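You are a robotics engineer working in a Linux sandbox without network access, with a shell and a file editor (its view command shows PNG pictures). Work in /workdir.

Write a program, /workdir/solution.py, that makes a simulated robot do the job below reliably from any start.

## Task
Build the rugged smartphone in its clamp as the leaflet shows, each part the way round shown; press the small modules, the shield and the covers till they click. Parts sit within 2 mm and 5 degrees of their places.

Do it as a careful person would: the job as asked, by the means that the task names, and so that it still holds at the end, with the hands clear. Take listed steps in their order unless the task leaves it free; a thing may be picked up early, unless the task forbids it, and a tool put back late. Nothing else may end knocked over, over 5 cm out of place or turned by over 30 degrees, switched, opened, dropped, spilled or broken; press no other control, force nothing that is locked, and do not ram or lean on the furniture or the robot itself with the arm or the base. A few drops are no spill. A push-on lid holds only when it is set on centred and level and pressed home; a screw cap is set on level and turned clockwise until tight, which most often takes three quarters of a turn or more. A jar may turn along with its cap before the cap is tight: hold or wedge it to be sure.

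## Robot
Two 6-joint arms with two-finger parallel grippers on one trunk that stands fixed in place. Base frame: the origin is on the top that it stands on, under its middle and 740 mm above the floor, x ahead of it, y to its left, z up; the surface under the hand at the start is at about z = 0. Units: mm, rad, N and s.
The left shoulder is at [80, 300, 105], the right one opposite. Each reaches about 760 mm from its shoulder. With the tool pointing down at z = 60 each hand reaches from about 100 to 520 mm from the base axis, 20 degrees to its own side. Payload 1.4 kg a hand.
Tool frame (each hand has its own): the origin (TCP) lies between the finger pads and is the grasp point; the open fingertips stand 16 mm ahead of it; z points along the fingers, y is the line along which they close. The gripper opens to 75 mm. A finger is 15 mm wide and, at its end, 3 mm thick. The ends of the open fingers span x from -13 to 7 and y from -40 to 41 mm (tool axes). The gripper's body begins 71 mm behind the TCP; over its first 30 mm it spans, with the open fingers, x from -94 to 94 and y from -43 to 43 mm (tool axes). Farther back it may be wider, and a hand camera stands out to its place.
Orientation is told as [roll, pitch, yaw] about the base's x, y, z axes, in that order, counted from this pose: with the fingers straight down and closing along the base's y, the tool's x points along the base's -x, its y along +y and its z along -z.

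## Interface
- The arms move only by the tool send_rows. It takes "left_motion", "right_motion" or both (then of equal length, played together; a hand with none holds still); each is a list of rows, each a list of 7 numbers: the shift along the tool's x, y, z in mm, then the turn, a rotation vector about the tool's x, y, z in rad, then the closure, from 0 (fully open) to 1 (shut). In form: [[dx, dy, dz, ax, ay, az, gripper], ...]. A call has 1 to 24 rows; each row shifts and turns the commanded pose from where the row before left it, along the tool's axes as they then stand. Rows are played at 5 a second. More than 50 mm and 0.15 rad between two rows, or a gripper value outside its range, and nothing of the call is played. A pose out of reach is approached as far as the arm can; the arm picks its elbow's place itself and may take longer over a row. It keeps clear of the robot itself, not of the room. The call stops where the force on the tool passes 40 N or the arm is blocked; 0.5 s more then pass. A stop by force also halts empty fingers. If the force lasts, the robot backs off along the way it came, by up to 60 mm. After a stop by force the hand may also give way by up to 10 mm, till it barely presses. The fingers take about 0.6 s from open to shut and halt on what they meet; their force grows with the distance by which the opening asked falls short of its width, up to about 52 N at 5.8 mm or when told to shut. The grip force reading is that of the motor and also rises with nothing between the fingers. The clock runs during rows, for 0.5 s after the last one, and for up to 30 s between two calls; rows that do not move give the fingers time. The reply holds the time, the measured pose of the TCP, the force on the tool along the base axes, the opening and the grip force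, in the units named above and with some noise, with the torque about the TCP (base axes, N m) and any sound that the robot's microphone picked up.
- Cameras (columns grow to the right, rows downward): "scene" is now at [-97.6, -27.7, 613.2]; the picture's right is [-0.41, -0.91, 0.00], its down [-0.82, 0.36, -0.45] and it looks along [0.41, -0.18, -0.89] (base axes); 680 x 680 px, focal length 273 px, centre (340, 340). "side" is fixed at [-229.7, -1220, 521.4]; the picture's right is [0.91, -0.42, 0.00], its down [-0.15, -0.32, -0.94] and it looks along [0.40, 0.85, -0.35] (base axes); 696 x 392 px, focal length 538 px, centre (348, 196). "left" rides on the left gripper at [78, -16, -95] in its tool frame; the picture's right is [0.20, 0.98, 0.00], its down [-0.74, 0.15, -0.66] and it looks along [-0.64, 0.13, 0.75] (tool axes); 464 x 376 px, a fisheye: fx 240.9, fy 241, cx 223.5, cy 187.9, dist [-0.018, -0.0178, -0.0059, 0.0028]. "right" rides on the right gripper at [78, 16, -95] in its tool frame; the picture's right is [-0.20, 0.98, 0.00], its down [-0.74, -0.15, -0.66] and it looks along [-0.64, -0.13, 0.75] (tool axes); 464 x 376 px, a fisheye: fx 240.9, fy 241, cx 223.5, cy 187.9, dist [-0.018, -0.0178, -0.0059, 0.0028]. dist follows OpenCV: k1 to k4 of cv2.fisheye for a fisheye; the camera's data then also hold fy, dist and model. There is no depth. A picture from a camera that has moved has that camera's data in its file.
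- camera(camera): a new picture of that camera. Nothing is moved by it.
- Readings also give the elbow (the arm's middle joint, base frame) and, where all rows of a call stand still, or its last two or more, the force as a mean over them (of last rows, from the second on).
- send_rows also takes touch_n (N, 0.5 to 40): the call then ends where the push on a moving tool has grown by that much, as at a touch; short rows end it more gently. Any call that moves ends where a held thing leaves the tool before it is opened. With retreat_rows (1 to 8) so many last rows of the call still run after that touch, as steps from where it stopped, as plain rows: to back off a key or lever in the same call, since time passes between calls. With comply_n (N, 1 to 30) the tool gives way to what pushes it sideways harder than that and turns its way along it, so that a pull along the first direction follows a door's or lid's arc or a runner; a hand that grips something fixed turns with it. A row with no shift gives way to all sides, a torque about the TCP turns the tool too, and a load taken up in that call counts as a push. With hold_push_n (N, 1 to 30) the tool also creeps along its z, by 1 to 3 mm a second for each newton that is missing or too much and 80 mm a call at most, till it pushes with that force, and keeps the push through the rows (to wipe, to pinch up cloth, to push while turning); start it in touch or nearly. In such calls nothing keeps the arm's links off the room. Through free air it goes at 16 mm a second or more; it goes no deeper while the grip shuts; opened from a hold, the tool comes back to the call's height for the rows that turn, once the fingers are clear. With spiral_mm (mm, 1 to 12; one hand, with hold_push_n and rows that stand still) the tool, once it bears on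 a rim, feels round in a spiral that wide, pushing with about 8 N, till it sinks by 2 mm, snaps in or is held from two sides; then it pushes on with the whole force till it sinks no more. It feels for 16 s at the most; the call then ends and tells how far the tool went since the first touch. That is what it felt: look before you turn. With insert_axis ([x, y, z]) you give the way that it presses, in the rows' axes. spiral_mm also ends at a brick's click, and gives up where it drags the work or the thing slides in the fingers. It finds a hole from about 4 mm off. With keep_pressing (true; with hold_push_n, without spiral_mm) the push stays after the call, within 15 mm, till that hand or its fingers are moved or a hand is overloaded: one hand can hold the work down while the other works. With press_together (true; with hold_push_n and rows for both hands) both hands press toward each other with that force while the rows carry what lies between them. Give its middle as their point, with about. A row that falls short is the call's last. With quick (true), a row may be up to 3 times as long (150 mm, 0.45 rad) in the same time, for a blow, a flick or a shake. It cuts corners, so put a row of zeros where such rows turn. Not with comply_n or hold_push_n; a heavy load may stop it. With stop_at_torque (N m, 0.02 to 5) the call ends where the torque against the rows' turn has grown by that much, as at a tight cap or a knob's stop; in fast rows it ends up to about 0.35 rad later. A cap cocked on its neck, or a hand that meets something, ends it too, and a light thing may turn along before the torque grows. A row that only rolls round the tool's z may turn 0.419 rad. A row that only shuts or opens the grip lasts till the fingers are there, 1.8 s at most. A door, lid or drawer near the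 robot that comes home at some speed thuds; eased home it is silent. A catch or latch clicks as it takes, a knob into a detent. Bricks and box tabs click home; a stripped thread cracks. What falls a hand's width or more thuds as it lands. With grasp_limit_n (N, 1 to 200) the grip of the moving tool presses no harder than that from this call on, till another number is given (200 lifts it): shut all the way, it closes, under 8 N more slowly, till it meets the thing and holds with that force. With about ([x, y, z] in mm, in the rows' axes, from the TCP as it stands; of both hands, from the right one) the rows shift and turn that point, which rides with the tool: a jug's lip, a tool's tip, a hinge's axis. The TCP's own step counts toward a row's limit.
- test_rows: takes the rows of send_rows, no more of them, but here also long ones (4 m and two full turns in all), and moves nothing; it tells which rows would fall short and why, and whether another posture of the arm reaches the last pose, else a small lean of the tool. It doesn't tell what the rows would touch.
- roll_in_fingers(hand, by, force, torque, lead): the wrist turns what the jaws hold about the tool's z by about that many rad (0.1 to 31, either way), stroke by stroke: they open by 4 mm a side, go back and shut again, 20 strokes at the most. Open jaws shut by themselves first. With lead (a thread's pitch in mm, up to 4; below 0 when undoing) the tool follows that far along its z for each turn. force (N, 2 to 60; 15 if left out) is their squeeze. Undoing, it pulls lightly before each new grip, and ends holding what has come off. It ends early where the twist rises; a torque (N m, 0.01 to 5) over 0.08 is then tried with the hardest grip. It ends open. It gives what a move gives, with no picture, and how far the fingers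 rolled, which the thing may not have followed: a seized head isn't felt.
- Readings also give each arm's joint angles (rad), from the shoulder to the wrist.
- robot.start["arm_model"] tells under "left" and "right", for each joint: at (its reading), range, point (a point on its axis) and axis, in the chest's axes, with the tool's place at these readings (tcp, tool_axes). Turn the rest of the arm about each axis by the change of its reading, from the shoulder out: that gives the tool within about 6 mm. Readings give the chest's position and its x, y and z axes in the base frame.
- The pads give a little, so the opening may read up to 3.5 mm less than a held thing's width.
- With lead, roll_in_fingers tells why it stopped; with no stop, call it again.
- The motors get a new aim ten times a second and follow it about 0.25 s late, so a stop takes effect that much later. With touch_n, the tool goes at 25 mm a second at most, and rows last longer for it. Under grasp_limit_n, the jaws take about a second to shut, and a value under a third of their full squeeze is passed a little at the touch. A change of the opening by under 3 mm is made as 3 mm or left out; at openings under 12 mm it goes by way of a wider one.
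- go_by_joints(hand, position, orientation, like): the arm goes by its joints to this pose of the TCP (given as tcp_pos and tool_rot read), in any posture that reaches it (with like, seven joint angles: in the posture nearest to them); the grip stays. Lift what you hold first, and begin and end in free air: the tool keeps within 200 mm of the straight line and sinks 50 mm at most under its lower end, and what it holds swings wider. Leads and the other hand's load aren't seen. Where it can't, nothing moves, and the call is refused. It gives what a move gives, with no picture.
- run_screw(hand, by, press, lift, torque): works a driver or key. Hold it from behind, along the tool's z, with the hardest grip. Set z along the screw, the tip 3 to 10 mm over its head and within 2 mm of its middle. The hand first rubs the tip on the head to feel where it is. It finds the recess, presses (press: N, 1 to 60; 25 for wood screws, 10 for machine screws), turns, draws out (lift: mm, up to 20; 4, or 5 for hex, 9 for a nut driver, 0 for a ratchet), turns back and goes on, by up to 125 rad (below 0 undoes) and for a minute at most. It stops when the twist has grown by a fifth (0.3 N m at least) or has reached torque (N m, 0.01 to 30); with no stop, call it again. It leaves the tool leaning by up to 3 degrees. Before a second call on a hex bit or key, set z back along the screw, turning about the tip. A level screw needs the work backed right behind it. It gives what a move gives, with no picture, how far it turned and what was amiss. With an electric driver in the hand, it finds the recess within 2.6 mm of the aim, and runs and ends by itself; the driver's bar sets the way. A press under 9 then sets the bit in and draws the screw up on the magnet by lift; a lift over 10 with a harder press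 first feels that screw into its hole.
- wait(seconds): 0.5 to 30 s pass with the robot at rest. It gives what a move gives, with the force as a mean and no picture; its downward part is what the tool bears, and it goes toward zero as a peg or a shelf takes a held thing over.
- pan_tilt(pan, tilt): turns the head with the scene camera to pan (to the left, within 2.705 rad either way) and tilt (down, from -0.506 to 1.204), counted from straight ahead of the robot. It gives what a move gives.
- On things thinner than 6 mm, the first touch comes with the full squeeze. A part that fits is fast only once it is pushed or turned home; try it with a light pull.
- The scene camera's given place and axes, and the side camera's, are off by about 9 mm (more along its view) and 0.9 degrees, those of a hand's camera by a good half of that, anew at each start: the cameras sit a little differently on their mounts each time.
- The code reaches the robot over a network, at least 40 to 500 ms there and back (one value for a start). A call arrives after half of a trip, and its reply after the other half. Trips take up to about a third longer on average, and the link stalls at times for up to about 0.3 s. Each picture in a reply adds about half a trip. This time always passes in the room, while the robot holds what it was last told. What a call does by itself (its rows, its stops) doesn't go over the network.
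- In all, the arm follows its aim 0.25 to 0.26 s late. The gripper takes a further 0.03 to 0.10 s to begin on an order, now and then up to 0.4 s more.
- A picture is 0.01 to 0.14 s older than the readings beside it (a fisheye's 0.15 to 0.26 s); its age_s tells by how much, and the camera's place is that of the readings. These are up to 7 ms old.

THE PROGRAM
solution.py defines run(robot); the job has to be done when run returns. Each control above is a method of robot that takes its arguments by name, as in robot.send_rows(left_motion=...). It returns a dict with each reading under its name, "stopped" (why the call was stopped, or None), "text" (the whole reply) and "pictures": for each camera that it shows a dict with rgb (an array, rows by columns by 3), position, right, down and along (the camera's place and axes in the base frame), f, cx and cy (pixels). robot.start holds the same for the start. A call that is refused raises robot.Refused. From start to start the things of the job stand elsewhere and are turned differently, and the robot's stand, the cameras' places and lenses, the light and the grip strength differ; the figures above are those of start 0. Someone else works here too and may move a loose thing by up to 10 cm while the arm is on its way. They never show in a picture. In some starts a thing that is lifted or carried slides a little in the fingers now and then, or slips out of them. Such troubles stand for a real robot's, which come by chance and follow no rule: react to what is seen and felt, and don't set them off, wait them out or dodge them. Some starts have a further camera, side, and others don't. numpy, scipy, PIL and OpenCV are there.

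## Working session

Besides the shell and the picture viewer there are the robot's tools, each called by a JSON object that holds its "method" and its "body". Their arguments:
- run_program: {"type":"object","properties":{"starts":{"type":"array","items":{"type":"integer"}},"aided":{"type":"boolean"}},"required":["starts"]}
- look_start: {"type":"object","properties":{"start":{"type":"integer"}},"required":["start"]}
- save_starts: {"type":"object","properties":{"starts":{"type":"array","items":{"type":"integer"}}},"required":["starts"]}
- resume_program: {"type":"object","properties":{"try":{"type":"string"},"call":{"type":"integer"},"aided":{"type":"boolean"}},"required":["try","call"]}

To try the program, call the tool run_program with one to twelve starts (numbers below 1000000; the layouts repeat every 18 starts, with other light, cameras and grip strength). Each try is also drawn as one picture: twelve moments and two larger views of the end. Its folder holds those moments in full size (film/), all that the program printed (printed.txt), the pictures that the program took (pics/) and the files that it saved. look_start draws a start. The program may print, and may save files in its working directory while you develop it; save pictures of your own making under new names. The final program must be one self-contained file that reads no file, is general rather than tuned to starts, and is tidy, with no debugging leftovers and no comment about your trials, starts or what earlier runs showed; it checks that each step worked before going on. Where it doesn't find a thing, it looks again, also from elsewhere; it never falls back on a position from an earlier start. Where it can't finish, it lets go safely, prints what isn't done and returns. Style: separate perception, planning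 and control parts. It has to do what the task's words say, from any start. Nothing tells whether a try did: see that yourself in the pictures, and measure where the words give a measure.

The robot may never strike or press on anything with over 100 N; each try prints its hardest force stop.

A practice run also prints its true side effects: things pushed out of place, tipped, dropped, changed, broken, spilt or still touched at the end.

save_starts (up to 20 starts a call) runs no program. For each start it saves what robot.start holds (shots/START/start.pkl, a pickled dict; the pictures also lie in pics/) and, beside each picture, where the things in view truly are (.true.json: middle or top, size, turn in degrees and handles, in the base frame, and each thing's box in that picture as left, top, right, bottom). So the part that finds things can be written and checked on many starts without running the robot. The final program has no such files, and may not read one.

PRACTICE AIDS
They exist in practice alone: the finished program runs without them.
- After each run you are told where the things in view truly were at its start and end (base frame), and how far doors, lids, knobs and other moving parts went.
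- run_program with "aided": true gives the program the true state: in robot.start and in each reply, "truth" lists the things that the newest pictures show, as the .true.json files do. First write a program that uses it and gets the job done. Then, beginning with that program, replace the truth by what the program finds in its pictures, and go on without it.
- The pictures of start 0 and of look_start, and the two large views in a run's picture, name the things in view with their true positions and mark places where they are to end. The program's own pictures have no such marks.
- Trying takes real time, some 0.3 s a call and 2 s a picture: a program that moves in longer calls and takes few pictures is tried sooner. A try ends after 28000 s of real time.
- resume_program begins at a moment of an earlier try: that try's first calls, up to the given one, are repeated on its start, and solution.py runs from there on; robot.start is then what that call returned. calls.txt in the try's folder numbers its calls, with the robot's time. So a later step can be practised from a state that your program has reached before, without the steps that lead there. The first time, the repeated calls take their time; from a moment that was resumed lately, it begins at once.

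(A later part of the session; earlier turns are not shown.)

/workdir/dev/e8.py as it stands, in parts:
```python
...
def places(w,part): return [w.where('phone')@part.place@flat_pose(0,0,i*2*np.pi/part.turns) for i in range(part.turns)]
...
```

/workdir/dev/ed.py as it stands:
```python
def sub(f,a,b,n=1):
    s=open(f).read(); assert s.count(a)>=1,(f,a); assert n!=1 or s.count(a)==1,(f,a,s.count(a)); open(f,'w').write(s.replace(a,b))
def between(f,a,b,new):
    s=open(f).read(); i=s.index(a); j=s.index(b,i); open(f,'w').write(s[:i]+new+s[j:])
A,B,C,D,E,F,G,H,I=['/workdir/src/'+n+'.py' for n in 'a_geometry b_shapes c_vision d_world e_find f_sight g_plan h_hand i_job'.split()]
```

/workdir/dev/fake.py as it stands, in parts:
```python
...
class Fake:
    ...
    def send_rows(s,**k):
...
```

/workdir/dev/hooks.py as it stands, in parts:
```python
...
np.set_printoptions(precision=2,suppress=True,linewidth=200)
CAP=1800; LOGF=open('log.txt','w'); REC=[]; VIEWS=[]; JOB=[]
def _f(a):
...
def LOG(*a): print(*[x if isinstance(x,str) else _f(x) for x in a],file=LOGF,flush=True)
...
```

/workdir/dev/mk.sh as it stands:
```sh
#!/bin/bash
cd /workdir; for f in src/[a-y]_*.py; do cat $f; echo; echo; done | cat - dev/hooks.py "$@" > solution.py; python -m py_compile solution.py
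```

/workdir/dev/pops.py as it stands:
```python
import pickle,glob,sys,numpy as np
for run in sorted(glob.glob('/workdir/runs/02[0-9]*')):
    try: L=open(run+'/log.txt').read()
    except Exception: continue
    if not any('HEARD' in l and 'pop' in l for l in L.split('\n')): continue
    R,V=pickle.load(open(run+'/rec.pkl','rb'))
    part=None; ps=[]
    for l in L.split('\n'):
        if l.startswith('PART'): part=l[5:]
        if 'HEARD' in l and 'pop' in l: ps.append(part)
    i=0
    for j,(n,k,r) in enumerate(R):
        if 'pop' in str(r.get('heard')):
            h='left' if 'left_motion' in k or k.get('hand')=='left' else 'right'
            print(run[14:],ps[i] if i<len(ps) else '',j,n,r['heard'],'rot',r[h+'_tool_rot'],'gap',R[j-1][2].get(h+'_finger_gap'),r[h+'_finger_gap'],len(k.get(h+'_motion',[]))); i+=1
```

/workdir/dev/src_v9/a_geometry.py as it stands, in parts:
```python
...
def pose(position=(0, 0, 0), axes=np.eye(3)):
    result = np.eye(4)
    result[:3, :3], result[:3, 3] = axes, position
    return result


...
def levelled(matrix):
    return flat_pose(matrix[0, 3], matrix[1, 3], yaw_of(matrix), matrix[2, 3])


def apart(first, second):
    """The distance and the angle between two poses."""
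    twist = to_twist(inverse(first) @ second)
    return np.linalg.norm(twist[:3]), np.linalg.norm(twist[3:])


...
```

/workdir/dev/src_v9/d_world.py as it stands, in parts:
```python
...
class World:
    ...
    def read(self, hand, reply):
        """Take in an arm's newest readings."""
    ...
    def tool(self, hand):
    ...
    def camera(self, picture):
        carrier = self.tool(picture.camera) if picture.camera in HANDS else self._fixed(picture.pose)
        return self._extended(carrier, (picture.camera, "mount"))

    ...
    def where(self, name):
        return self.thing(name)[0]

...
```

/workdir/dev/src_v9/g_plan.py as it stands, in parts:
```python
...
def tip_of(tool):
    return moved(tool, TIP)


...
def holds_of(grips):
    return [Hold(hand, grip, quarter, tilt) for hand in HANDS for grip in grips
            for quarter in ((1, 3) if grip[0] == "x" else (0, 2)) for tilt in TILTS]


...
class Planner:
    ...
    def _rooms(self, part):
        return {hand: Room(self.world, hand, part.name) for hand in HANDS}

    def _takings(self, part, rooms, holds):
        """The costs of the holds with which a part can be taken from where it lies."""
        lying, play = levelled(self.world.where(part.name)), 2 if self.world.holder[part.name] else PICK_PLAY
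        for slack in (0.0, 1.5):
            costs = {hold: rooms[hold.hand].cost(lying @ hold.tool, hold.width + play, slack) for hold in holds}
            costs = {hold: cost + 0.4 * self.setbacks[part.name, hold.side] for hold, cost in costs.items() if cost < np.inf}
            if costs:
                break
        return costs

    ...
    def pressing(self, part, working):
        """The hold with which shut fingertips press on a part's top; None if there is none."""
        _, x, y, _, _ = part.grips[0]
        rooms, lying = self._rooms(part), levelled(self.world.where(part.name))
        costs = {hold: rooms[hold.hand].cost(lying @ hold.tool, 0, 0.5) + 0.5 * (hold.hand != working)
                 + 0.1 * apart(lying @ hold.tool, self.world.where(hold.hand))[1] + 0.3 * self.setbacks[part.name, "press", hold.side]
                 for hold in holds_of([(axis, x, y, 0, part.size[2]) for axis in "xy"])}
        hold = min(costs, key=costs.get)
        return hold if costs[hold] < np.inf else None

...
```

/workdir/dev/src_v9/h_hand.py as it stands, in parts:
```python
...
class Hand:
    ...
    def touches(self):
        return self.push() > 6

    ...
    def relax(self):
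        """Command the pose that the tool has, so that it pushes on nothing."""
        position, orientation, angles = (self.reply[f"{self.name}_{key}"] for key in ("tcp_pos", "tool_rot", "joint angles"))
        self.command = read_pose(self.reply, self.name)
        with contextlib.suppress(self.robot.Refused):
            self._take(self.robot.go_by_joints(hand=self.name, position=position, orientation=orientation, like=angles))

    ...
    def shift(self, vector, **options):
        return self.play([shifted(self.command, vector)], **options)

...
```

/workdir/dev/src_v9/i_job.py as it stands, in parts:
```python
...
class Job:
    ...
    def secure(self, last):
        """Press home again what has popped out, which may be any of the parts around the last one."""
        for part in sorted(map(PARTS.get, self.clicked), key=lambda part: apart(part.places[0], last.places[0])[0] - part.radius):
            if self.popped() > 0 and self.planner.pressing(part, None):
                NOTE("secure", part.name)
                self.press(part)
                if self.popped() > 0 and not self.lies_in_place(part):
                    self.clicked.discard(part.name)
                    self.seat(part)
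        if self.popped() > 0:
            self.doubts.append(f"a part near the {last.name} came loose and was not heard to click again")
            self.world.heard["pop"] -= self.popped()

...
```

{"method": "resume_program", "body": {"try": "034_start1017", "call": 121, "aided": true}}

```text
start 1017: the program ran to its end; ended at 243 s after 0 calls; force stops 0; side effects: rp wide is still touched; picture: runs/043_start1017/film.png
truly, at the start (base frame, mm): green main board middle [273.0, -204.0, 4.0], turned -143.0 degrees; silver battery middle [272.0, 16.0, 5.0], turned -117.0 degrees; large black camera middle [478.0, 150.0, 4.0], turned 180.0 degrees; gold camera middle [308.0, 123.0, 4.0], turned -123.0 degrees; small teal camera middle [431.0, -78.0, 4.0], turned -68.0 degrees; white earpiece middle [223.0, -88.0, 4.0], turned 72.0 degrees; loudspeaker middle [306.0, -103.0, 4.0], turned -152.0 degrees; blue charging module middle [404.0, -249.0, 4.0], turned 56.0 degrees; yellow card reader middle [208.0, -255.0, 3.0], turned -4.0 degrees; silver buzzer middle [136.0, 78.0, 3.0], turned 27.0 degrees; red headphone jack middle [396.0, -321.0, 4.0], turned 147.0 degrees; black camera cover middle [561.0, -353.0, 7.0], turned 0.0 degrees; grey speaker cover middle [268.0, -393.0, 7.0], turned -85.0 degrees; orange battery door middle [238.0, -521.0, 7.0], turned -83.0 degrees; copper shield middle [361.0, 71.0, 3.0], turned -139.0 degrees; leaflet middle [609.0, -32.0, 133.0], turned -91.0 degrees
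truly, at the end (base frame, mm): green main board middle [273.0, -204.0, 4.0], turned -143.0 degrees; silver battery middle [272.0, 16.0, 5.0], turned -117.0 degrees; large black camera middle [398.0, -32.0, 23.0], turned -180.0 degrees; gold camera middle [308.0, 123.0, 4.0], turned -123.0 degrees; small teal camera middle [431.0, -78.0, 4.0], turned -68.0 degrees; white earpiece middle [223.0, -88.0, 4.0], turned 72.0 degrees; loudspeaker middle [306.0, -103.0, 4.0], turned -152.0 degrees; blue charging module middle [404.0, -249.0, 4.0], turned 56.0 degrees; yellow card reader middle [208.0, -255.0, 3.0], turned -4.0 degrees; silver buzzer middle [136.0, 78.0, 3.0], turned 27.0 degrees; red headphone jack middle [396.0, -321.0, 4.0], turned 147.0 degrees; black camera cover middle [561.0, -353.0, 7.0], turned 0.0 degrees; grey speaker cover middle [268.0, -393.0, 7.0], turned -85.0 degrees; orange battery door middle [238.0, -521.0, 7.0], turned -83.0 degrees; copper shield middle [361.0, 71.0, 3.0], turned -139.0 degrees; leaflet middle [609.0, -32.0, 133.0], turned -91.0 degrees
{'t': 243.3, 'heard': 'pop', 'right_tcp_pos': [392.6, -31.3, 34.3], 'right_tool_rot': [-0.01, -0.047, 1.499], 'right_contact_force': [-5.5, -4.2, 5.4], 'right_finger_gap': 14.8, 'stopped': None}
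[('large black camera', [398.0, -32.0, 23.0], -180.0, 2, [18.0, 28.0])]
```

{"method": "resume_program", "body": {"try": "034_start1017", "call": 117, "aided": true}}

```text
start 1017: the program ran to its end; ended at 239 s after 0 calls; force stops 0; side effects: rp wide is still touched; picture: runs/044_start1017/film.png
truly, at the start (base frame, mm): green main board middle [273.0, -204.0, 4.0], turned -143.0 degrees; silver battery middle [272.0, 16.0, 5.0], turned -117.0 degrees; large black camera middle [478.0, 150.0, 4.0], turned 180.0 degrees; gold camera middle [308.0, 123.0, 4.0], turned -123.0 degrees; small teal camera middle [431.0, -78.0, 4.0], turned -68.0 degrees; white earpiece middle [223.0, -88.0, 4.0], turned 72.0 degrees; loudspeaker middle [306.0, -103.0, 4.0], turned -152.0 degrees; blue charging module middle [404.0, -249.0, 4.0], turned 56.0 degrees; yellow card reader middle [208.0, -255.0, 3.0], turned -4.0 degrees; silver buzzer middle [136.0, 78.0, 3.0], turned 27.0 degrees; red headphone jack middle [396.0, -321.0, 4.0], turned 147.0 degrees; black camera cover middle [561.0, -353.0, 7.0], turned 0.0 degrees; grey speaker cover middle [268.0, -393.0, 7.0], turned -85.0 degrees; orange battery door middle [238.0, -521.0, 7.0], turned -83.0 degrees; copper shield middle [361.0, 71.0, 3.0], turned -139.0 degrees; leaflet middle [609.0, -32.0, 133.0], turned -91.0 degrees
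truly, at the end (base frame, mm): green main board middle [273.0, -204.0, 4.0], turned -143.0 degrees; silver battery middle [272.0, 16.0, 5.0], turned -117.0 degrees; large black camera middle [398.0, -32.0, 23.0], turned -180.0 degrees; gold camera middle [308.0, 123.0, 4.0], turned -123.0 degrees; small teal camera middle [431.0, -78.0, 4.0], turned -68.0 degrees; white earpiece middle [223.0, -88.0, 4.0], turned 72.0 degrees; loudspeaker middle [306.0, -103.0, 4.0], turned -152.0 degrees; blue charging module middle [404.0, -249.0, 4.0], turned 56.0 degrees; yellow card reader middle [208.0, -255.0, 3.0], turned -4.0 degrees; silver buzzer middle [136.0, 78.0, 3.0], turned 27.0 degrees; red headphone jack middle [396.0, -321.0, 4.0], turned 147.0 degrees; black camera cover middle [561.0, -353.0, 7.0], turned 0.0 degrees; grey speaker cover middle [268.0, -393.0, 7.0], turned -85.0 degrees; orange battery door middle [238.0, -521.0, 7.0], turned -83.0 degrees; copper shield middle [361.0, 71.0, 3.0], turned -139.0 degrees; leaflet middle [609.0, -32.0, 133.0], turned -91.0 degrees
{'t': 238.4, 'heard': None, 'right_tcp_pos': [392.5, -30.9, 33.1], 'right_tool_rot': [-0.019, -0.044, 1.501], 'right_contact_force': [1.2, 3.2, 16.7], 'right_finger_gap': 14.8, 'stopped': None}
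[('large black camera', [398.0, -32.0, 23.0], -180.0, 3, [18.0, 28.0])]
```

```bash
cd /workdir && cat solution.py
```

```text
def run(robot):
    r=robot.start
    print({k:r.get(k) for k in ('t','heard','right_tcp_pos','right_tool_rot','right_contact_force','right_finger_gap','stopped')})
    print([ (t['name'],t['centre'],t['yaw'],t['tilt'],t.get('foot_top_z')) for t in r.get('truth') or [] if 'large' in t['name']])
```

{"method": "resume_program", "body": {"try": "034_start1017", "call": 142, "aided": true}}

```text
start 1017: the program ran to its end; ended at 266 s after 0 calls; force stops 0; side effects: rp wide is still touched; picture: runs/045_start1017/film.png
truly, at the start (base frame, mm): green main board middle [273.0, -204.0, 4.0], turned -143.0 degrees; silver battery middle [272.0, 16.0, 5.0], turned -117.0 degrees; large black camera middle [478.0, 150.0, 4.0], turned 180.0 degrees; gold camera middle [308.0, 123.0, 4.0], turned -123.0 degrees; small teal camera middle [431.0, -78.0, 4.0], turned -68.0 degrees; white earpiece middle [223.0, -88.0, 4.0], turned 72.0 degrees; loudspeaker middle [306.0, -103.0, 4.0], turned -152.0 degrees; blue charging module middle [404.0, -249.0, 4.0], turned 56.0 degrees; yellow card reader middle [208.0, -255.0, 3.0], turned -4.0 degrees; silver buzzer middle [136.0, 78.0, 3.0], turned 27.0 degrees; red headphone jack middle [396.0, -321.0, 4.0], turned 147.0 degrees; black camera cover middle [561.0, -353.0, 7.0], turned 0.0 degrees; grey speaker cover middle [268.0, -393.0, 7.0], turned -85.0 degrees; orange battery door middle [238.0, -521.0, 7.0], turned -83.0 degrees; copper shield middle [361.0, 71.0, 3.0], turned -139.0 degrees; leaflet middle [609.0, -32.0, 133.0], turned -91.0 degrees
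truly, at the end (base frame, mm): green main board middle [273.0, -204.0, 4.0], turned -143.0 degrees; silver battery middle [272.0, 16.0, 5.0], turned -117.0 degrees; large black camera middle [398.0, -32.0, 23.0], turned -180.0 degrees; gold camera middle [308.0, 123.0, 4.0], turned -123.0 degrees; small teal camera middle [431.0, -78.0, 4.0], turned -68.0 degrees; white earpiece middle [223.0, -88.0, 4.0], turned 72.0 degrees; loudspeaker middle [306.0, -103.0, 4.0], turned -152.0 degrees; blue charging module middle [404.0, -249.0, 4.0], turned 56.0 degrees; yellow card reader middle [208.0, -255.0, 3.0], turned -4.0 degrees; silver buzzer middle [136.0, 78.0, 3.0], turned 27.0 degrees; red headphone jack middle [396.0, -321.0, 4.0], turned 147.0 degrees; black camera cover middle [561.0, -353.0, 7.0], turned 0.0 degrees; grey speaker cover middle [268.0, -393.0, 7.0], turned -85.0 degrees; orange battery door middle [238.0, -521.0, 7.0], turned -83.0 degrees; copper shield middle [361.0, 71.0, 3.0], turned -139.0 degrees; leaflet middle [609.0, -32.0, 133.0], turned -91.0 degrees
{'t': 265.6, 'heard': None, 'right_tcp_pos': [391.6, -34.5, 33.5], 'right_tool_rot': [-0.017, -0.194, 1.497], 'right_contact_force': [-5.7, -3.0, 31.8], 'right_finger_gap': 0.0, 'stopped': None}
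[('large black camera', [398.0, -32.0, 23.0], 180.0, 6, [18.0, 28.0])]
```

{"method": "resume_program", "body": {"try": "034_start1017", "call": 279, "aided": true}}

```text
start 1017: the program ran to its end; ended at 505 s after 0 calls; force stops 0; side effects: rp wide is still touched; picture: runs/046_start1017/film.png
truly, at the start (base frame, mm): green main board middle [273.0, -204.0, 4.0], turned -143.0 degrees; silver battery middle [272.0, 16.0, 5.0], turned -117.0 degrees; large black camera middle [478.0, 150.0, 4.0], turned 180.0 degrees; gold camera middle [308.0, 123.0, 4.0], turned -123.0 degrees; small teal camera middle [431.0, -78.0, 4.0], turned -68.0 degrees; white earpiece middle [223.0, -88.0, 4.0], turned 72.0 degrees; loudspeaker middle [306.0, -103.0, 4.0], turned -152.0 degrees; blue charging module middle [404.0, -249.0, 4.0], turned 56.0 degrees; yellow card reader middle [208.0, -255.0, 3.0], turned -4.0 degrees; silver buzzer middle [136.0, 78.0, 3.0], turned 27.0 degrees; red headphone jack middle [396.0, -321.0, 4.0], turned 147.0 degrees; black camera cover middle [561.0, -353.0, 7.0], turned 0.0 degrees; grey speaker cover middle [268.0, -393.0, 7.0], turned -85.0 degrees; orange battery door middle [238.0, -521.0, 7.0], turned -83.0 degrees; copper shield middle [361.0, 71.0, 3.0], turned -139.0 degrees; leaflet middle [609.0, -32.0, 133.0], turned -91.0 degrees
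truly, at the end (base frame, mm): green main board middle [273.0, -204.0, 4.0], turned -143.0 degrees; silver battery middle [272.0, 16.0, 5.0], turned -117.0 degrees; large black camera middle [398.0, -32.0, 23.0], turned -88.0 degrees; gold camera middle [308.0, 123.0, 4.0], turned -123.0 degrees; small teal camera middle [431.0, -78.0, 4.0], turned -68.0 degrees; white earpiece middle [223.0, -88.0, 4.0], turned 72.0 degrees; loudspeaker middle [306.0, -103.0, 4.0], turned -152.0 degrees; blue charging module middle [404.0, -249.0, 4.0], turned 56.0 degrees; yellow card reader middle [208.0, -255.0, 3.0], turned -4.0 degrees; silver buzzer middle [136.0, 78.0, 3.0], turned 27.0 degrees; red headphone jack middle [396.0, -321.0, 4.0], turned 147.0 degrees; black camera cover middle [561.0, -353.0, 7.0], turned 0.0 degrees; grey speaker cover middle [268.0, -393.0, 7.0], turned -85.0 degrees; orange battery door middle [238.0, -521.0, 7.0], turned -83.0 degrees; copper shield middle [361.0, 71.0, 3.0], turned -139.0 degrees; leaflet middle [609.0, -32.0, 133.0], turned -91.0 degrees
{'t': 504.6, 'heard': 'snap', 'right_tcp_pos': [391.8, -31.5, 26.3], 'right_tool_rot': [0.053, -0.035, 1.541], 'right_contact_force': [-3.6, 0.3, 30.9], 'right_finger_gap': 15.1, 'stopped': None}
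[('large black camera', [398.0, -32.0, 23.0], -88.0, 1, [18.0, 28.0])]
```

{"method": "resume_program", "body": {"try": "034_start1017", "call": 282, "aided": true}}

```text
start 1017: the program ran to its end; ended at 510 s after 0 calls; force stops 0; side effects: rp wide is still touched; picture: runs/047_start1017/film.png
truly, at the start (base frame, mm): green main board middle [273.0, -204.0, 4.0], turned -143.0 degrees; silver battery middle [272.0, 16.0, 5.0], turned -117.0 degrees; large black camera middle [478.0, 150.0, 4.0], turned 180.0 degrees; gold camera middle [308.0, 123.0, 4.0], turned -123.0 degrees; small teal camera middle [431.0, -78.0, 4.0], turned -68.0 degrees; white earpiece middle [223.0, -88.0, 4.0], turned 72.0 degrees; loudspeaker middle [306.0, -103.0, 4.0], turned -152.0 degrees; blue charging module middle [404.0, -249.0, 4.0], turned 56.0 degrees; yellow card reader middle [208.0, -255.0, 3.0], turned -4.0 degrees; silver buzzer middle [136.0, 78.0, 3.0], turned 27.0 degrees; red headphone jack middle [396.0, -321.0, 4.0], turned 147.0 degrees; black camera cover middle [561.0, -353.0, 7.0], turned 0.0 degrees; grey speaker cover middle [268.0, -393.0, 7.0], turned -85.0 degrees; orange battery door middle [238.0, -521.0, 7.0], turned -83.0 degrees; copper shield middle [361.0, 71.0, 3.0], turned -139.0 degrees; leaflet middle [609.0, -32.0, 133.0], turned -91.0 degrees
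truly, at the end (base frame, mm): green main board middle [273.0, -204.0, 4.0], turned -143.0 degrees; silver battery middle [272.0, 16.0, 5.0], turned -117.0 degrees; large black camera middle [398.0, -32.0, 23.0], turned -88.0 degrees; gold camera middle [308.0, 123.0, 4.0], turned -123.0 degrees; small teal camera middle [431.0, -78.0, 4.0], turned -68.0 degrees; white earpiece middle [223.0, -88.0, 4.0], turned 72.0 degrees; loudspeaker middle [306.0, -103.0, 4.0], turned -152.0 degrees; blue charging module middle [404.0, -249.0, 4.0], turned 56.0 degrees; yellow card reader middle [208.0, -255.0, 3.0], turned -4.0 degrees; silver buzzer middle [136.0, 78.0, 3.0], turned 27.0 degrees; red headphone jack middle [396.0, -321.0, 4.0], turned 147.0 degrees; black camera cover middle [561.0, -353.0, 7.0], turned 0.0 degrees; grey speaker cover middle [268.0, -393.0, 7.0], turned -85.0 degrees; orange battery door middle [238.0, -521.0, 7.0], turned -83.0 degrees; copper shield middle [361.0, 71.0, 3.0], turned -139.0 degrees; leaflet middle [609.0, -32.0, 133.0], turned -91.0 degrees
{'t': 509.8, 'heard': None, 'right_tcp_pos': [393.6, -30.8, 34.3], 'right_tool_rot': [0.07, -0.028, 1.541], 'right_contact_force': [-7.3, -4.4, 5.3], 'right_finger_gap': 15.1, 'stopped': None}
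[('large black camera', [398.0, -32.0, 23.0], -88.0, 3, [18.0, 28.0])]
```

```bash
cd /workdir && cp dev/clean_v2.py solution.py && sed -i "s#02\[0-9\]\*#0[23][0-9]*#" dev/pops.py && python dev/pops.py 2>&1 | cut -c1-200; for n in 026 027 028 029 030 031 032; do echo -n "$n: $(ls -d runs/${n}_* | wc -l) runs, snaps "; cat runs/${n}_*/log.txt 2>/dev/null | grep HEARD | grep -o snap | wc -l; done
```

```text
020_start29 gold camera 529 send_rows pop rot [-0.009, 0.101, 0.023] gap 12.0 12.0 2
020_start53 orange battery door 768 go_by_joints pop rot [-0.04, -0.037, -1.541] gap 42.9 42.9 0
022_start29 yellow card reader 562 send_rows pop, pop rot [-0.045, -0.128, -1.536] gap 15.1 21.1 1
022_start29 yellow card reader 631 send_rows pop rot [0.08, -0.192, -0.018] gap None 14.8 2
022_start43 blue charging module 414 send_rows pop rot [0.049, 0.002, -1.594] gap 14.0 14.0 2
022_start43 yellow card reader 594 send_rows pop rot [-0.028, -0.065, -0.016] gap 14.8 14.8 3
022_start50 orange battery door 730 send_rows pop rot [0.091, -0.164, -0.035] gap 17.1 17.1 2
022_start50 orange battery door 797 send_rows pop rot [0.035, 0.012, -0.12] gap None 17.1 6
024_start29 orange battery door 1085 send_rows snap, pop rot [0.115, -0.195, -0.026] gap 17.1 17.1 2
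024_start50 gold camera 209 send_rows pop, pop rot [-0.177, 0.759, 1.309] gap 11.8 18.9 1
027_start51 grey speaker cover 333 send_rows pop rot [0.014, -0.077, -1.595] gap 42.8 42.8 2
027_start53 grey speaker cover 348 send_rows pop rot [-0.016, -0.016, -1.543] gap 42.9 42.9 1
029_start56 yellow card reader 517 send_rows pop, pop rot [-0.022, -0.189, 1.555] gap 14.9 18.9 1
032_start62 loudspeaker 474 send_rows pop rot [0.082, -0.082, 0.032] gap 35.0 35.0 7
026: 4 runs, snaps 12
027: 3 runs, snaps 8
028: 4 runs, snaps 12
029: 6 runs, snaps 80
030: 2 runs, snaps 0
031: 3 runs, snaps 17
032: 10 runs, snaps 131
```

```bash
cd /workdir && grep -h "^HEARD" runs/0[23]*/log.txt | sort | uniq -c; python - <<'E'
import glob,collections
C=collections.defaultdict(list)
for f in sorted(glob.glob('/workdir/runs/0[23]*/log.txt')):
    if int(f.split('/')[3][:3])<22: continue
    L=open(f).read().split('\n'); part=None; sec=None
    for i,l in enumerate(L):
        if l.startswith('PART'): part=l[5:]; sec=None
        if l.startswith('secure'): sec=l[7:]
        if l.startswith('press '):
            ok=False
            for m in L[i+1:]:
                if m.startswith(('PART','MOVE','press ','secure')): break
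                if 'HEARD' in m and 'snap' in m: ok=True
            C[(sec and 'secure '+sec) or part].append((f.split('/')[3][:3]+'/'+f.split('start')[1].split('/')[0],ok))
for k,v in C.items(): print(k,' '.join(a+('+' if b else '-') for a,b in v))
E
```

```text
      1 HEARD go_by_joints pop
      1 HEARD go_by_joints snap
yellow card reader 022/29- 022/29- 029/56- 029/56+
grey speaker cover 022/29+ 029/57+
orange battery door 022/50- 022/50- 024/52+ 029/57+
gold camera 024/50+
secure gold camera 024/50-
secure large black camera 024/50+
secure small teal camera 024/50+
black camera cover 026/45+
secure yellow card reader 029/56-
secure loudspeaker 029/56+
secure silver buzzer 029/56+
red headphone jack 031/23+
silver buzzer 031/23+ 032/63+
```

```bash
cd /workdir && grep -H "^press " runs/02[2-9]*/log.txt runs/03[0-2]*/log.txt | sed 's#runs/##; s#/log.txt##' | tr '\n' ';'; cat > solution.py <<'E'
import numpy as np
from scipy.spatial.transform import Rotation as R
def run(robot):
    r=robot.start
    def show(r): print(r.get('heard'),r['right_tcp_pos'],r['right_tool_rot'],r['right_contact_force'],[(t['tilt'],t.get('foot_top_z')) for t in r.get('truth') or [] if 'large' in t['name']])
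    show(r)
    M=R.from_euler('xyz',r['right_tool_rot']).as_matrix()@np.diag([-1,1,-1.])
    d=M.T@[0,0,-1.]
    show(robot.send_rows(right_motion=[[-4,0,0.5,0,0,0,1]]))
    for i in range(12):
        r=robot.send_rows(right_motion=[[*(d*4),0,0,0,1]]*2); show(r)
        if r.get('heard') or r['right_contact_force'][2]>30: break
    print([(t['tilt'],t.get('foot_top_z')) for t in robot.camera(camera='right').get('truth') or [] if 'large' in t['name']])
E
```

```text
022_start29:press (left y 0) -0.12;022_start29:press (left x 1) -0.12;022_start29:press (right y 2) -0.12;022_start50:press (right y 0) -0.12;022_start50:press (right x 3) -0.12;024_start50:press (left x 3) 0.00;024_start50:press (left y 2) 0.00;024_start50:press (left x 3) 0.00;024_start50:press (left x 3) 0.00;024_start52:press (right y 0) 0.00;026_start45:press (right y 2) 0.00;029_start56:press (right x 1) -0.12;029_start56:press (right y 0) -0.12;029_start56:press (right y 0) -0.12;029_start56:press (right x 3) -0.12;029_start56:press (right x 1) -0.12;029_start57:press (right y 2) -0.12;029_start57:press (left y 2) 0.00;031_start23:press (left y 0) 0.00;031_start23:press (left y 0) 0.00;032_start63:press (right y 0) 0.00;
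```

{"method": "resume_program", "body": {"try": "034_start1017", "call": 132, "aided": true}}

```text
start 1017: the program ran to its end; ended at 261 s after 6 calls; force stops 0; side effects: rp wide is still touched; picture: runs/048_start1017/film.png
truly, at the start (base frame, mm): green main board middle [273.0, -204.0, 4.0], turned -143.0 degrees; silver battery middle [272.0, 16.0, 5.0], turned -117.0 degrees; large black camera middle [478.0, 150.0, 4.0], turned 180.0 degrees; gold camera middle [308.0, 123.0, 4.0], turned -123.0 degrees; small teal camera middle [431.0, -78.0, 4.0], turned -68.0 degrees; white earpiece middle [223.0, -88.0, 4.0], turned 72.0 degrees; loudspeaker middle [306.0, -103.0, 4.0], turned -152.0 degrees; blue charging module middle [404.0, -249.0, 4.0], turned 56.0 degrees; yellow card reader middle [208.0, -255.0, 3.0], turned -4.0 degrees; silver buzzer middle [136.0, 78.0, 3.0], turned 27.0 degrees; red headphone jack middle [396.0, -321.0, 4.0], turned 147.0 degrees; black camera cover middle [561.0, -353.0, 7.0], turned 0.0 degrees; grey speaker cover middle [268.0, -393.0, 7.0], turned -85.0 degrees; orange battery door middle [238.0, -521.0, 7.0], turned -83.0 degrees; copper shield middle [361.0, 71.0, 3.0], turned -139.0 degrees; leaflet middle [609.0, -32.0, 133.0], turned -91.0 degrees
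truly, at the end (base frame, mm): green main board middle [273.0, -204.0, 4.0], turned -143.0 degrees; silver battery middle [272.0, 16.0, 5.0], turned -117.0 degrees; large black camera middle [398.0, -32.0, 23.0], turned -180.0 degrees; gold camera middle [308.0, 123.0, 4.0], turned -123.0 degrees; small teal camera middle [431.0, -78.0, 4.0], turned -68.0 degrees; white earpiece middle [223.0, -88.0, 4.0], turned 72.0 degrees; loudspeaker middle [306.0, -103.0, 4.0], turned -152.0 degrees; blue charging module middle [404.0, -249.0, 4.0], turned 56.0 degrees; yellow card reader middle [208.0, -255.0, 3.0], turned -4.0 degrees; silver buzzer middle [136.0, 78.0, 3.0], turned 27.0 degrees; red headphone jack middle [396.0, -321.0, 4.0], turned 147.0 degrees; black camera cover middle [561.0, -353.0, 7.0], turned 0.0 degrees; grey speaker cover middle [268.0, -393.0, 7.0], turned -85.0 degrees; orange battery door middle [238.0, -521.0, 7.0], turned -83.0 degrees; copper shield middle [361.0, 71.0, 3.0], turned -139.0 degrees; leaflet middle [609.0, -32.0, 133.0], turned -91.0 degrees
None [393.5, -33.1, 48.7] [0.033, -0.169, 1.504] [2.9, 2.3, 2.1] [(0, [19.0, 28.0])]
None [395.0, -30.6, 50.9] [0.03, -0.175, 1.498] [-5.1, -4.6, -2.0] [(0, [19.0, 28.0])]
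None [394.9, -29.4, 44.8] [0.032, -0.175, 1.496] [-3.5, -3.5, -0.3] [(0, [19.0, 28.0])]
None [395.4, -29.2, 44.1] [0.026, -0.18, 1.496] [1.4, 1.4, 5.7] [(1, [19.0, 28.0])]
None [396.0, -30.1, 43.7] [0.016, -0.185, 1.494] [1.7, 3.6, 7.7] [(3, [19.0, 28.0])]
snap [395.2, -30.0, 42.5] [0.011, -0.188, 1.496] [1.6, 0.9, 10.4] [(2, [18.0, 27.0])]
[(2, [18.0, 27.0])]
```

```bash
cd /workdir && cp solution.py dev/exp_press.py && cp dev/clean_v2.py solution.py
```

```text
(no output)
```

```bash
cd /workdir && python - <<'E'
exec(open('/workdir/dev/ed.py').read())
sub(G,'''        """The hold with which shut fingertips press on a part's top; None if there is none."""
        _, x, y, _, _ = part.grips[0]
        rooms, lying = self._rooms(part), levelled(self.world.where(part.name))
''','''        """The hold with which shut fingertips press on a part's top; None if there is none."""
        _, x, y, _, _ = part.grips[0]
        rooms, lying = self._rooms(part), levelled(self.world.where(part.name))
        holds = holds_of([(axis, x, y, 0, part.size[2]) for axis in "xy"])
        for hold in holds:  # Leaning fingertips bear on their lower edge, which would tip the part if it were off its middle.
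            hold.tool = hold.tool @ pose((0.8 * TIP_HALF_WIDTH * np.sign(hold.tilt), 0, 0))
''')
sub(G,'''                 for hold in holds_of([(axis, x, y, 0, part.size[2]) for axis in "xy"])}''','''                 for hold in holds}''')
sub(I,'''        for part in sorted(map(PARTS.get, self.clicked), key=lambda part: apart(part.places[0], last.places[0])[0] - part.radius):
''','''        suspects = sorted(map(PARTS.get, self.clicked), key=lambda part: apart(part.places[0], last.places[0])[0] - part.radius)
        for part in (suspects[:1] + suspects) * 2:
''')
E
cat > dev/inject_pop.py <<'E'

_release=Job.release; DONE=set()
def release(s,hand,part,surface):
    if surface=='phone' and part.name in s.clicked and part.name not in DONE and part.module:
        DONE.add(part.name); pops=s.world.heard['pop']; z0=tip_of(hand.tool())[2]
        for _ in range(14):
            hand.shift(2.5*UP)
            if s.world.heard['pop']>pops or tip_of(hand.tool())[2]>z0+4: break
        LOG('INJECT',part.name,s.world.heard['pop']-pops)
        hand.relax()
        if s.world.heard['pop']>pops:
            for _ in range(6):
                if tip_of(hand.tool())[2]<z0+1.5 or hand.touches(): break
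                hand.shift(-1.5*UP)
    _release(s,hand,part,surface)
Job.release=release
E
sed -i 's/^CAP=1800/CAP=3000/' dev/hooks.py; dev/mk.sh dev/inject_pop.py
```

```text
(no output)
```

{"method": "run_program", "body": {"starts": [1017,56,29,1003], "aided": true}}

```text
start 1017: the program ran to its end; ended at 2203 s after 1391 calls; force stops 1, the hardest at 55 N; side effects: none; picture: runs/049_start1017/film.png
truly, at the start (base frame, mm): green main board middle [273.0, -204.0, 4.0], turned -143.0 degrees; silver battery middle [272.0, 16.0, 5.0], turned -117.0 degrees; large black camera middle [478.0, 150.0, 4.0], turned 180.0 degrees; gold camera middle [308.0, 123.0, 4.0], turned -123.0 degrees; small teal camera middle [431.0, -78.0, 4.0], turned -68.0 degrees; white earpiece middle [223.0, -88.0, 4.0], turned 72.0 degrees; loudspeaker middle [306.0, -103.0, 4.0], turned -152.0 degrees; blue charging module middle [404.0, -249.0, 4.0], turned 56.0 degrees; yellow card reader middle [208.0, -255.0, 3.0], turned -4.0 degrees; silver buzzer middle [136.0, 78.0, 3.0], turned 27.0 degrees; red headphone jack middle [396.0, -321.0, 4.0], turned 147.0 degrees; black camera cover middle [561.0, -353.0, 7.0], turned 0.0 degrees; grey speaker cover middle [268.0, -393.0, 7.0], turned -85.0 degrees; orange battery door middle [238.0, -521.0, 7.0], turned -83.0 degrees; copper shield middle [361.0, 71.0, 3.0], turned -139.0 degrees; leaflet middle [609.0, -32.0, 133.0], turned -91.0 degrees
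truly, at the end (base frame, mm): green main board middle [375.0, -57.0, 22.0], turned -90.0 degrees; silver battery middle [272.0, 16.0, 5.0], turned -117.0 degrees; large black camera middle [398.0, -32.0, 23.0], turned -180.0 degrees; gold camera middle [378.0, -32.0, 23.0], turned -89.0 degrees; white earpiece middle [348.0, -32.0, 22.0], turned -90.0 degrees; loudspeaker middle [306.0, -103.0, 4.0], turned -152.0 degrees; blue charging module middle [404.0, -249.0, 4.0], turned 56.0 degrees; yellow card reader middle [208.0, -255.0, 3.0], turned -4.0 degrees; silver buzzer middle [136.0, 78.0, 3.0], turned 27.0 degrees; red headphone jack middle [348.0, -169.0, 22.0], turned -90.0 degrees; black camera cover middle [561.0, -353.0, 7.0], turned 0.0 degrees; grey speaker cover middle [268.0, -393.0, 7.0], turned -85.0 degrees; orange battery door middle [238.0, -521.0, 7.0], turned -83.0 degrees; copper shield middle [368.0, -57.0, 24.0], turned -89.0 degrees
Setback: the small teal camera is not where it was.
Setback: the small teal camera did not go in.
Setback: no good grip on the red headphone jack.
Setback: no good grip on the red headphone jack.
Setback: no good grip on the red headphone jack.
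Setback: no good grip on the red headphone jack.
Setback: the red headphone jack did not go in.
Setback: the red headphone jack did not go in.
Setback: the red headphone jack did not go in.
Setback: no good grip on the red headphone jack.
Stopped: the red headphone jack would not go into its place.
Not done: red headphone jack; blue charging module; loudspeaker; silver buzzer; yellow card reader; silver battery; black camera cover; grey speaker cover; orange battery door.
calls 1392 pics 294 cpu 298

start 56: the program ran to its end; ended at 836 s after 476 calls; force stops 0; side effects: none; picture: runs/049_start56/film.png
truly, at the start (base frame, mm): green main board middle [306.0, 23.0, 4.0], turned -35.0 degrees; silver battery middle [378.0, 258.0, 5.0], turned 152.0 degrees; large black camera middle [427.0, 456.0, 4.0], turned 39.0 degrees; gold camera middle [435.0, 54.0, 4.0], turned -167.0 degrees; small teal camera middle [219.0, 19.0, 4.0], turned -147.0 degrees; white earpiece middle [227.0, 457.0, 4.0], turned 57.0 degrees; loudspeaker middle [447.0, 108.0, 4.0], turned 142.0 degrees; blue charging module middle [370.0, -94.0, 4.0], turned -178.0 degrees; yellow card reader middle [440.0, -36.0, 3.0], turned -139.0 degrees; silver buzzer middle [221.0, 102.0, 3.0], turned 122.0 degrees; red headphone jack middle [306.0, 215.0, 4.0], turned 79.0 degrees; black camera cover middle [186.0, -127.0, 7.0], turned 48.0 degrees; grey speaker cover middle [378.0, -183.0, 7.0], turned -151.0 degrees; orange battery door middle [411.0, -294.0, 7.0], turned -153.0 degrees; copper shield middle [259.0, 219.0, 3.0], turned -20.0 degrees; leaflet middle [600.0, -20.0, 133.0], turned -92.0 degrees
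truly, at the end (base frame, mm): green main board middle [306.0, 23.0, 4.0], turned -35.0 degrees; silver battery middle [378.0, 258.0, 5.0], turned 152.0 degrees; large black camera middle [398.0, 118.0, 23.0], turned 0.0 degrees; gold camera middle [435.0, 54.0, 4.0], turned -167.0 degrees; small teal camera middle [362.0, 118.0, 23.0], turned 180.0 degrees; white earpiece middle [347.0, 116.0, 24.0], turned -110.0 degrees; loudspeaker middle [447.0, 108.0, 4.0], turned 142.0 degrees; blue charging module middle [370.0, -94.0, 4.0], turned -178.0 degrees; yellow card reader middle [440.0, -36.0, 3.0], turned -139.0 degrees; silver buzzer middle [221.0, 102.0, 3.0], turned 122.0 degrees; red headphone jack middle [306.0, 215.0, 4.0], turned 79.0 degrees; black camera cover middle [186.0, -127.0, 7.0], turned 48.0 degrees; grey speaker cover middle [378.0, -183.0, 7.0], turned -151.0 degrees; orange battery door middle [411.0, -294.0, 7.0], turned -153.0 degrees; copper shield middle [259.0, 219.0, 3.0], turned -20.0 degrees
Setback: the large black camera did not go in.
Setback: the white earpiece is not where it was.
Setback: the white earpiece is not where it was.
Stopped: the white earpiece was not found.
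Not done: white earpiece; gold camera; green main board; copper shield; red headphone jack; blue charging module; loudspeaker; silver buzzer; yellow card reader; silver battery; black camera cover; grey speaker cover; orange battery door.
calls 477 pics 118 cpu 156

start 29: the program ran to its end; ended at 506 s after 346 calls; force stops 0; side effects: none; picture: runs/049_start29/film.png
truly, at the start (base frame, mm): green main board middle [345.0, 225.0, 4.0], turned -167.0 degrees; silver battery middle [160.0, 230.0, 5.0], turned -76.0 degrees; large black camera middle [214.0, 103.0, 4.0], turned 54.0 degrees; gold camera middle [249.0, 139.0, 4.0], turned -163.0 degrees; small teal camera middle [443.0, 39.0, 4.0], turned 55.0 degrees; white earpiece middle [318.0, 126.0, 4.0], turned -122.0 degrees; loudspeaker middle [312.0, -103.0, 4.0], turned 71.0 degrees; blue charging module middle [279.0, 69.0, 4.0], turned -140.0 degrees; yellow card reader middle [462.0, 136.0, 3.0], turned -151.0 degrees; silver buzzer middle [404.0, 184.0, 3.0], turned 30.0 degrees; red headphone jack middle [128.0, -157.0, 4.0], turned -17.0 degrees; black camera cover middle [107.0, 14.0, 7.0], turned -139.0 degrees; grey speaker cover middle [475.0, -224.0, 7.0], turned 126.0 degrees; orange battery door middle [289.0, -394.0, 7.0], turned -1.0 degrees; copper shield middle [283.0, 15.0, 3.0], turned -94.0 degrees; leaflet middle [622.0, 66.0, 133.0], turned -90.0 degrees
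truly, at the end (base frame, mm): green main board middle [345.0, 225.0, 4.0], turned -167.0 degrees; silver battery middle [160.0, 230.0, 5.0], turned -76.0 degrees; large black camera middle [398.0, 118.0, 23.0], turned -89.0 degrees; gold camera middle [249.0, 139.0, 4.0], turned -163.0 degrees; small teal camera middle [355.0, 113.0, 25.0], turned 90.0 degrees; white earpiece middle [318.0, 126.0, 4.0], turned -122.0 degrees; loudspeaker middle [312.0, -103.0, 4.0], turned 71.0 degrees; blue charging module middle [279.0, 69.0, 4.0], turned -140.0 degrees; yellow card reader middle [462.0, 136.0, 3.0], turned -151.0 degrees; silver buzzer middle [404.0, 184.0, 3.0], turned 30.0 degrees; red headphone jack middle [128.0, -157.0, 4.0], turned -17.0 degrees; black camera cover middle [107.0, 14.0, 7.0], turned -139.0 degrees; grey speaker cover middle [475.0, -224.0, 7.0], turned 126.0 degrees; orange battery door middle [289.0, -394.0, 7.0], turned -1.0 degrees; copper shield middle [283.0, 15.0, 3.0], turned -94.0 degrees
Setback: no good grip on the large black camera.
Setback: no good grip on the large black camera.
Setback: no good grip on the large black camera.
Setback: the small teal camera is not where it was.
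Stopped: no way was found to handle the small teal camera.
Not done: small teal camera; white earpiece; gold camera; green main board; copper shield; red headphone jack; blue charging module; loudspeaker; silver buzzer; yellow card reader; silver battery; black camera cover; grey speaker cover; orange battery door.
calls 347 pics 71 cpu 94

start 1003: the program ran to its end; ended at 2137 s after 1619 calls; force stops 0; side effects: none; picture: runs/049_start1003/film.png
truly, at the start (base frame, mm): green main board middle [233.0, -7.0, 4.0], turned 169.0 degrees; silver battery middle [395.0, 163.0, 5.0], turned 17.0 degrees; large black camera middle [58.0, 63.0, 4.0], turned 116.0 degrees; gold camera middle [239.0, -90.0, 4.0], turned -76.0 degrees; small teal camera middle [152.0, -76.0, 4.0], turned -82.0 degrees; white earpiece middle [424.0, 77.0, 4.0], turned 46.0 degrees; loudspeaker middle [193.0, -365.0, 4.0], turned -139.0 degrees; blue charging module middle [209.0, -139.0, 4.0], turned 25.0 degrees; yellow card reader middle [236.0, -271.0, 3.0], turned -159.0 degrees; silver buzzer middle [432.0, -28.0, 3.0], turned -5.0 degrees; black camera cover middle [366.0, -213.0, 7.0], turned -42.0 degrees; grey speaker cover middle [323.0, -403.0, 7.0], turned 106.0 degrees; orange battery door middle [454.0, -367.0, 7.0], turned -122.0 degrees; copper shield middle [404.0, 271.0, 3.0], turned -7.0 degrees; leaflet middle [564.0, 28.0, 133.0], turned -91.0 degrees
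truly, at the end (base frame, mm): green main board middle [325.0, 43.0, 22.0], turned -90.0 degrees; silver battery middle [325.0, -3.0, 23.0], turned -90.0 degrees; large black camera middle [348.0, 68.0, 23.0], turned 0.0 degrees; gold camera middle [328.0, 68.0, 23.0], turned 90.0 degrees; small teal camera middle [312.0, 68.0, 23.0], turned -90.0 degrees; white earpiece middle [297.0, 68.0, 22.0], turned -90.0 degrees; loudspeaker middle [345.0, -56.0, 22.0], turned -90.0 degrees; blue charging module middle [318.0, -70.0, 22.0], turned 90.0 degrees; yellow card reader middle [320.0, -46.0, 21.0], turned 90.0 degrees; silver buzzer middle [299.0, -47.0, 21.0], turned 90.0 degrees; red headphone jack middle [298.0, -69.0, 22.0], turned 90.0 degrees; black camera cover middle [325.0, 54.0, 28.0], turned -90.0 degrees; grey speaker cover middle [325.0, -57.0, 28.0], turned -90.0 degrees; orange battery door middle [325.0, -3.0, 28.0], turned -90.0 degrees; copper shield middle [318.0, 43.0, 24.0], turned -90.0 degrees
Setback: no good grip on the large black camera.
Setback: no good grip on the large black camera.
Setback: no good grip on the large black camera.
Setback: no good grip on the large black camera.
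Setback: no good grip on the large black camera.
Setback: the large black camera is not where it was.
Setback: the white earpiece did not go in.
The phone is built.
calls 1620 pics 346 cpu 390
```

```bash
cd /workdir && cp dev/clean_v2.py solution.py; for r in runs/049_*; do echo "== $r"; grep -E "^(PART|INJECT|secure|press |MOVE|SETBACK)|HEARD" $r/log.txt | sed -E 's/.*HEARD (.*)/<\1>/; s/^PART /\n/; s/^INJECT .* ([0-9])$/INJ\1/; s/^MOVE.*/M/; s/^press \([a-z]+ . .\)/p/; s/^secure ([a-z]+ [a-z]+).*/S(\1)/' | tr '\n' ' ' | sed 's/  /\n/g'; echo; done
```

```text
== runs/049_start1003
 large black camera M M <snap > <pop > INJ1 S(large black) p 0.00
large black camera M SETBACK no good grip on the large black camera M M SETBACK no good grip on the large black camera M M SETBACK no good grip on the large black camera M M SETBACK no good grip on the large black camera M M M SETBACK no good grip on the large black camera M SETBACK the large black camera is not where it was M p 0.00 <snap >
small teal camera M <snap > <pop > INJ1 S(small teal) p 0.00
small teal camera M <snap >
white earpiece M <snap > <pop > INJ1 S(white earpiece) p 0.00
white earpiece M SETBACK the white earpiece did not go in M <snap >
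gold camera M <snap > <pop > INJ1 S(gold camera) p 0.00
gold camera M <snap >
green main board M
copper shield M <snap >
red headphone jack M M <snap > <pop > INJ1 S(red headphone) p 0.00
red headphone jack M <snap >
blue charging module M <snap > <pop > INJ1 S(blue charging) p 0.00 <snap >
loudspeaker M <snap > <pop > <snap > <pop > INJ1 secure loudspeaker p 0.00
loudspeaker M <snap >
silver buzzer M <snap > <pop > INJ1 S(silver buzzer) p 0.00
silver buzzer M <snap >
yellow card reader M <snap > <pop > INJ1 S(yellow card) p 0.00
yellow card reader M <snap >
silver battery M
black camera cover M M <snap >
grey speaker cover M <snap >
orange battery door M <snap > 
== runs/049_start1017
 large black camera M M <snap > INJ0
small teal camera M <snap > <pop > INJ1 S(small teal) p -0.12
small teal camera M SETBACK the small teal camera is not where it was M SETBACK the small teal camera did not go in M <snap >
white earpiece M <snap > <pop > INJ1 S(white earpiece) p 0.00
white earpiece M <snap >
gold camera M <snap > <pop > INJ1 S(gold camera) p 0.00 <snap >
green main board M
copper shield M <snap >
red headphone jack M <snap > <pop > INJ1 S(red headphone) p 0.00
red headphone jack M SETBACK no good grip on the red headphone jack M SETBACK no good grip on the red headphone jack M SETBACK no good grip on the red headphone jack M SETBACK no good grip on the red headphone jack M SETBACK the red headphone jack did not go in M p 0.00 p 0.00 M SETBACK the red headphone jack did not go in M p 0.00 p 0.00 M p 0.00 p 0.00 M SETBACK the red headphone jack did not go in M p 0.00 p 0.00 M SETBACK no good grip on the red headphone jack 
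== runs/049_start29
 large black camera M <snap > <pop > INJ1 S(large black) p 0.00
large black camera M M SETBACK no good grip on the large black camera M SETBACK no good grip on the large black camera M SETBACK no good grip on the large black camera M <snap >
small teal camera M <go_by_joints snap> <pop > INJ1 S(small teal) p 0.00
small teal camera M SETBACK the small teal camera is not where it was 
== runs/049_start56
 large black camera M <snap > <pop > INJ1 S(large black) p 0.00
large black camera M SETBACK the large black camera did not go in M <snap >
small teal camera M <snap > <pop > INJ1 S(small teal) p 0.00 <snap >
white earpiece M <snap > <pop > INJ1 S(white earpiece) p 0.00
white earpiece M SETBACK the white earpiece is not where it was M SETBACK the white earpiece is not where it was 
```

```bash
cd /workdir && grep -n -B12 -A32 "INJECT white" runs/049_start56/log.txt | grep -v "^[0-9]*-    fit" | cut -c1-190 | sed -E 's/^[0-9]+[-:]//'
```

```text
pre [0.18 -0.03 5.1 -0.11 0.01 -0.16]
  l t535.0 n2 [0. 0. 0.] spiral_mm tip [349.63 114.8 20.19] F (0.70 -0.40 -0.30) gap 10.90 STOP it sank and bears again, or is held from two sides; the comm HEARD snap 
  l t536.7 n1 [-0.31 0.05 -2.48] tip [349.66 114.8 20.19] F (-0.40 0.10 -0.90) gap 10.90   
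  l t537.5 n1 [-0.31 0.05 -2.48] tip [349.64 114.92 20.57] F (-0.60 0.80 -5.50) gap 10.90   
  l t538.3 n1 [-0.31 0.05 -2.48] tip [349.49 115.01 20.55] F (-0.30 0.10 -4.90) gap 10.90   
  l t539.1 n1 [-0.31 0.05 -2.48] tip [349.49 115.01 20.65] F (-0.20 0.40 -6.20) gap 10.90   
  l t540.0 n1 [-0.31 0.05 -2.48] tip [349.11 115.16 20.63] F (-2.00 1.00 -7.80) gap 10.90   
  l t540.8 n1 [-0.31 0.05 -2.48] tip [348.98 115.53 20.79] F (0.80 0.00 -9.10) gap 10.90   
  l t541.6 n1 [-0.31 0.05 -2.48] tip [349.13 115.46 20.67] F (-0.20 0.60 -9.30) gap 10.90   
  l t542.4 n1 [-0.31 0.05 -2.48] tip [348.9 115.29 20.64] F (-4.40 1.80 -11.80) gap 10.90   
  l t543.2 n1 [-0.31 0.05 -2.48] tip [348.81 115.4 20.73] F (-4.10 2.30 -12.40) gap 10.90   
  l t544.0 n1 [-0.31 0.05 -2.48] tip [352.88 112.93 42.05] F (0.30 -0.10 -0.80) gap 10.90  HEARD pop 
INJECT white earpiece 1
  l t545.7 n1 [0.2 -0.02 1.49] tip [353.24 113.49 41.76] F (1.10 0.10 0.10) gap 10.90   
  l t546.5 n1 [0.2 -0.02 1.49] tip [353.96 113.08 41.17] F (0.50 -0.10 0.50) gap 10.90   
  l t547.3 n1 [0.2 -0.02 1.49] tip [353.8 113.2 39.69] F (0.50 -0.20 0.50) gap 10.90   
  l t548.1 n1 [0.2 -0.02 1.49] tip [353.35 112.7 37.57] F (-3.50 2.20 -0.20) gap 10.90   
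  l t548.9 n1 [0.2 -0.02 1.49] tip [353.6 113.06 36.38] F (0.60 0.10 0.80) gap 10.90   
  l t549.8 n1 [0.2 -0.02 1.49] tip [353.99 112.59 35.47] F (-0.50 0.30 0.70) gap 10.90   
  l t551.3 n1 [0. 0. 0.] tip [352.97 113.27 33.35] F (-0.20 -0.80 0.40) gap 19.90   
  l t552.3 n2 [-2.52 1.11 -19.86] tip [352.31 114.06 50.55] F (0.10 -0.80 -1.20) gap 19.90   
look left white earpiece #353
final [1.87 4.67 14.26 0.93 -0.33 -0.35]
misfit white earpiece 4.71 14.26 0.99 TRUE [347.0, 116.0] yaw -110.0 tilt 92 z [18.0, 29.0]
secure white earpiece
press (left x 1) 0.00
  l t554.4 n1 [0. 0. 0.] tip [352.22 113.95 53.37] F (-0.10 0.70 0.00) gap 0.00   
  l t555.2 n1 [-3.72 -1.02 6.37] tip [353.86 112.77 47.8] F (-3.30 1.40 -0.60) gap 0.00   
look left white earpiece #356
```

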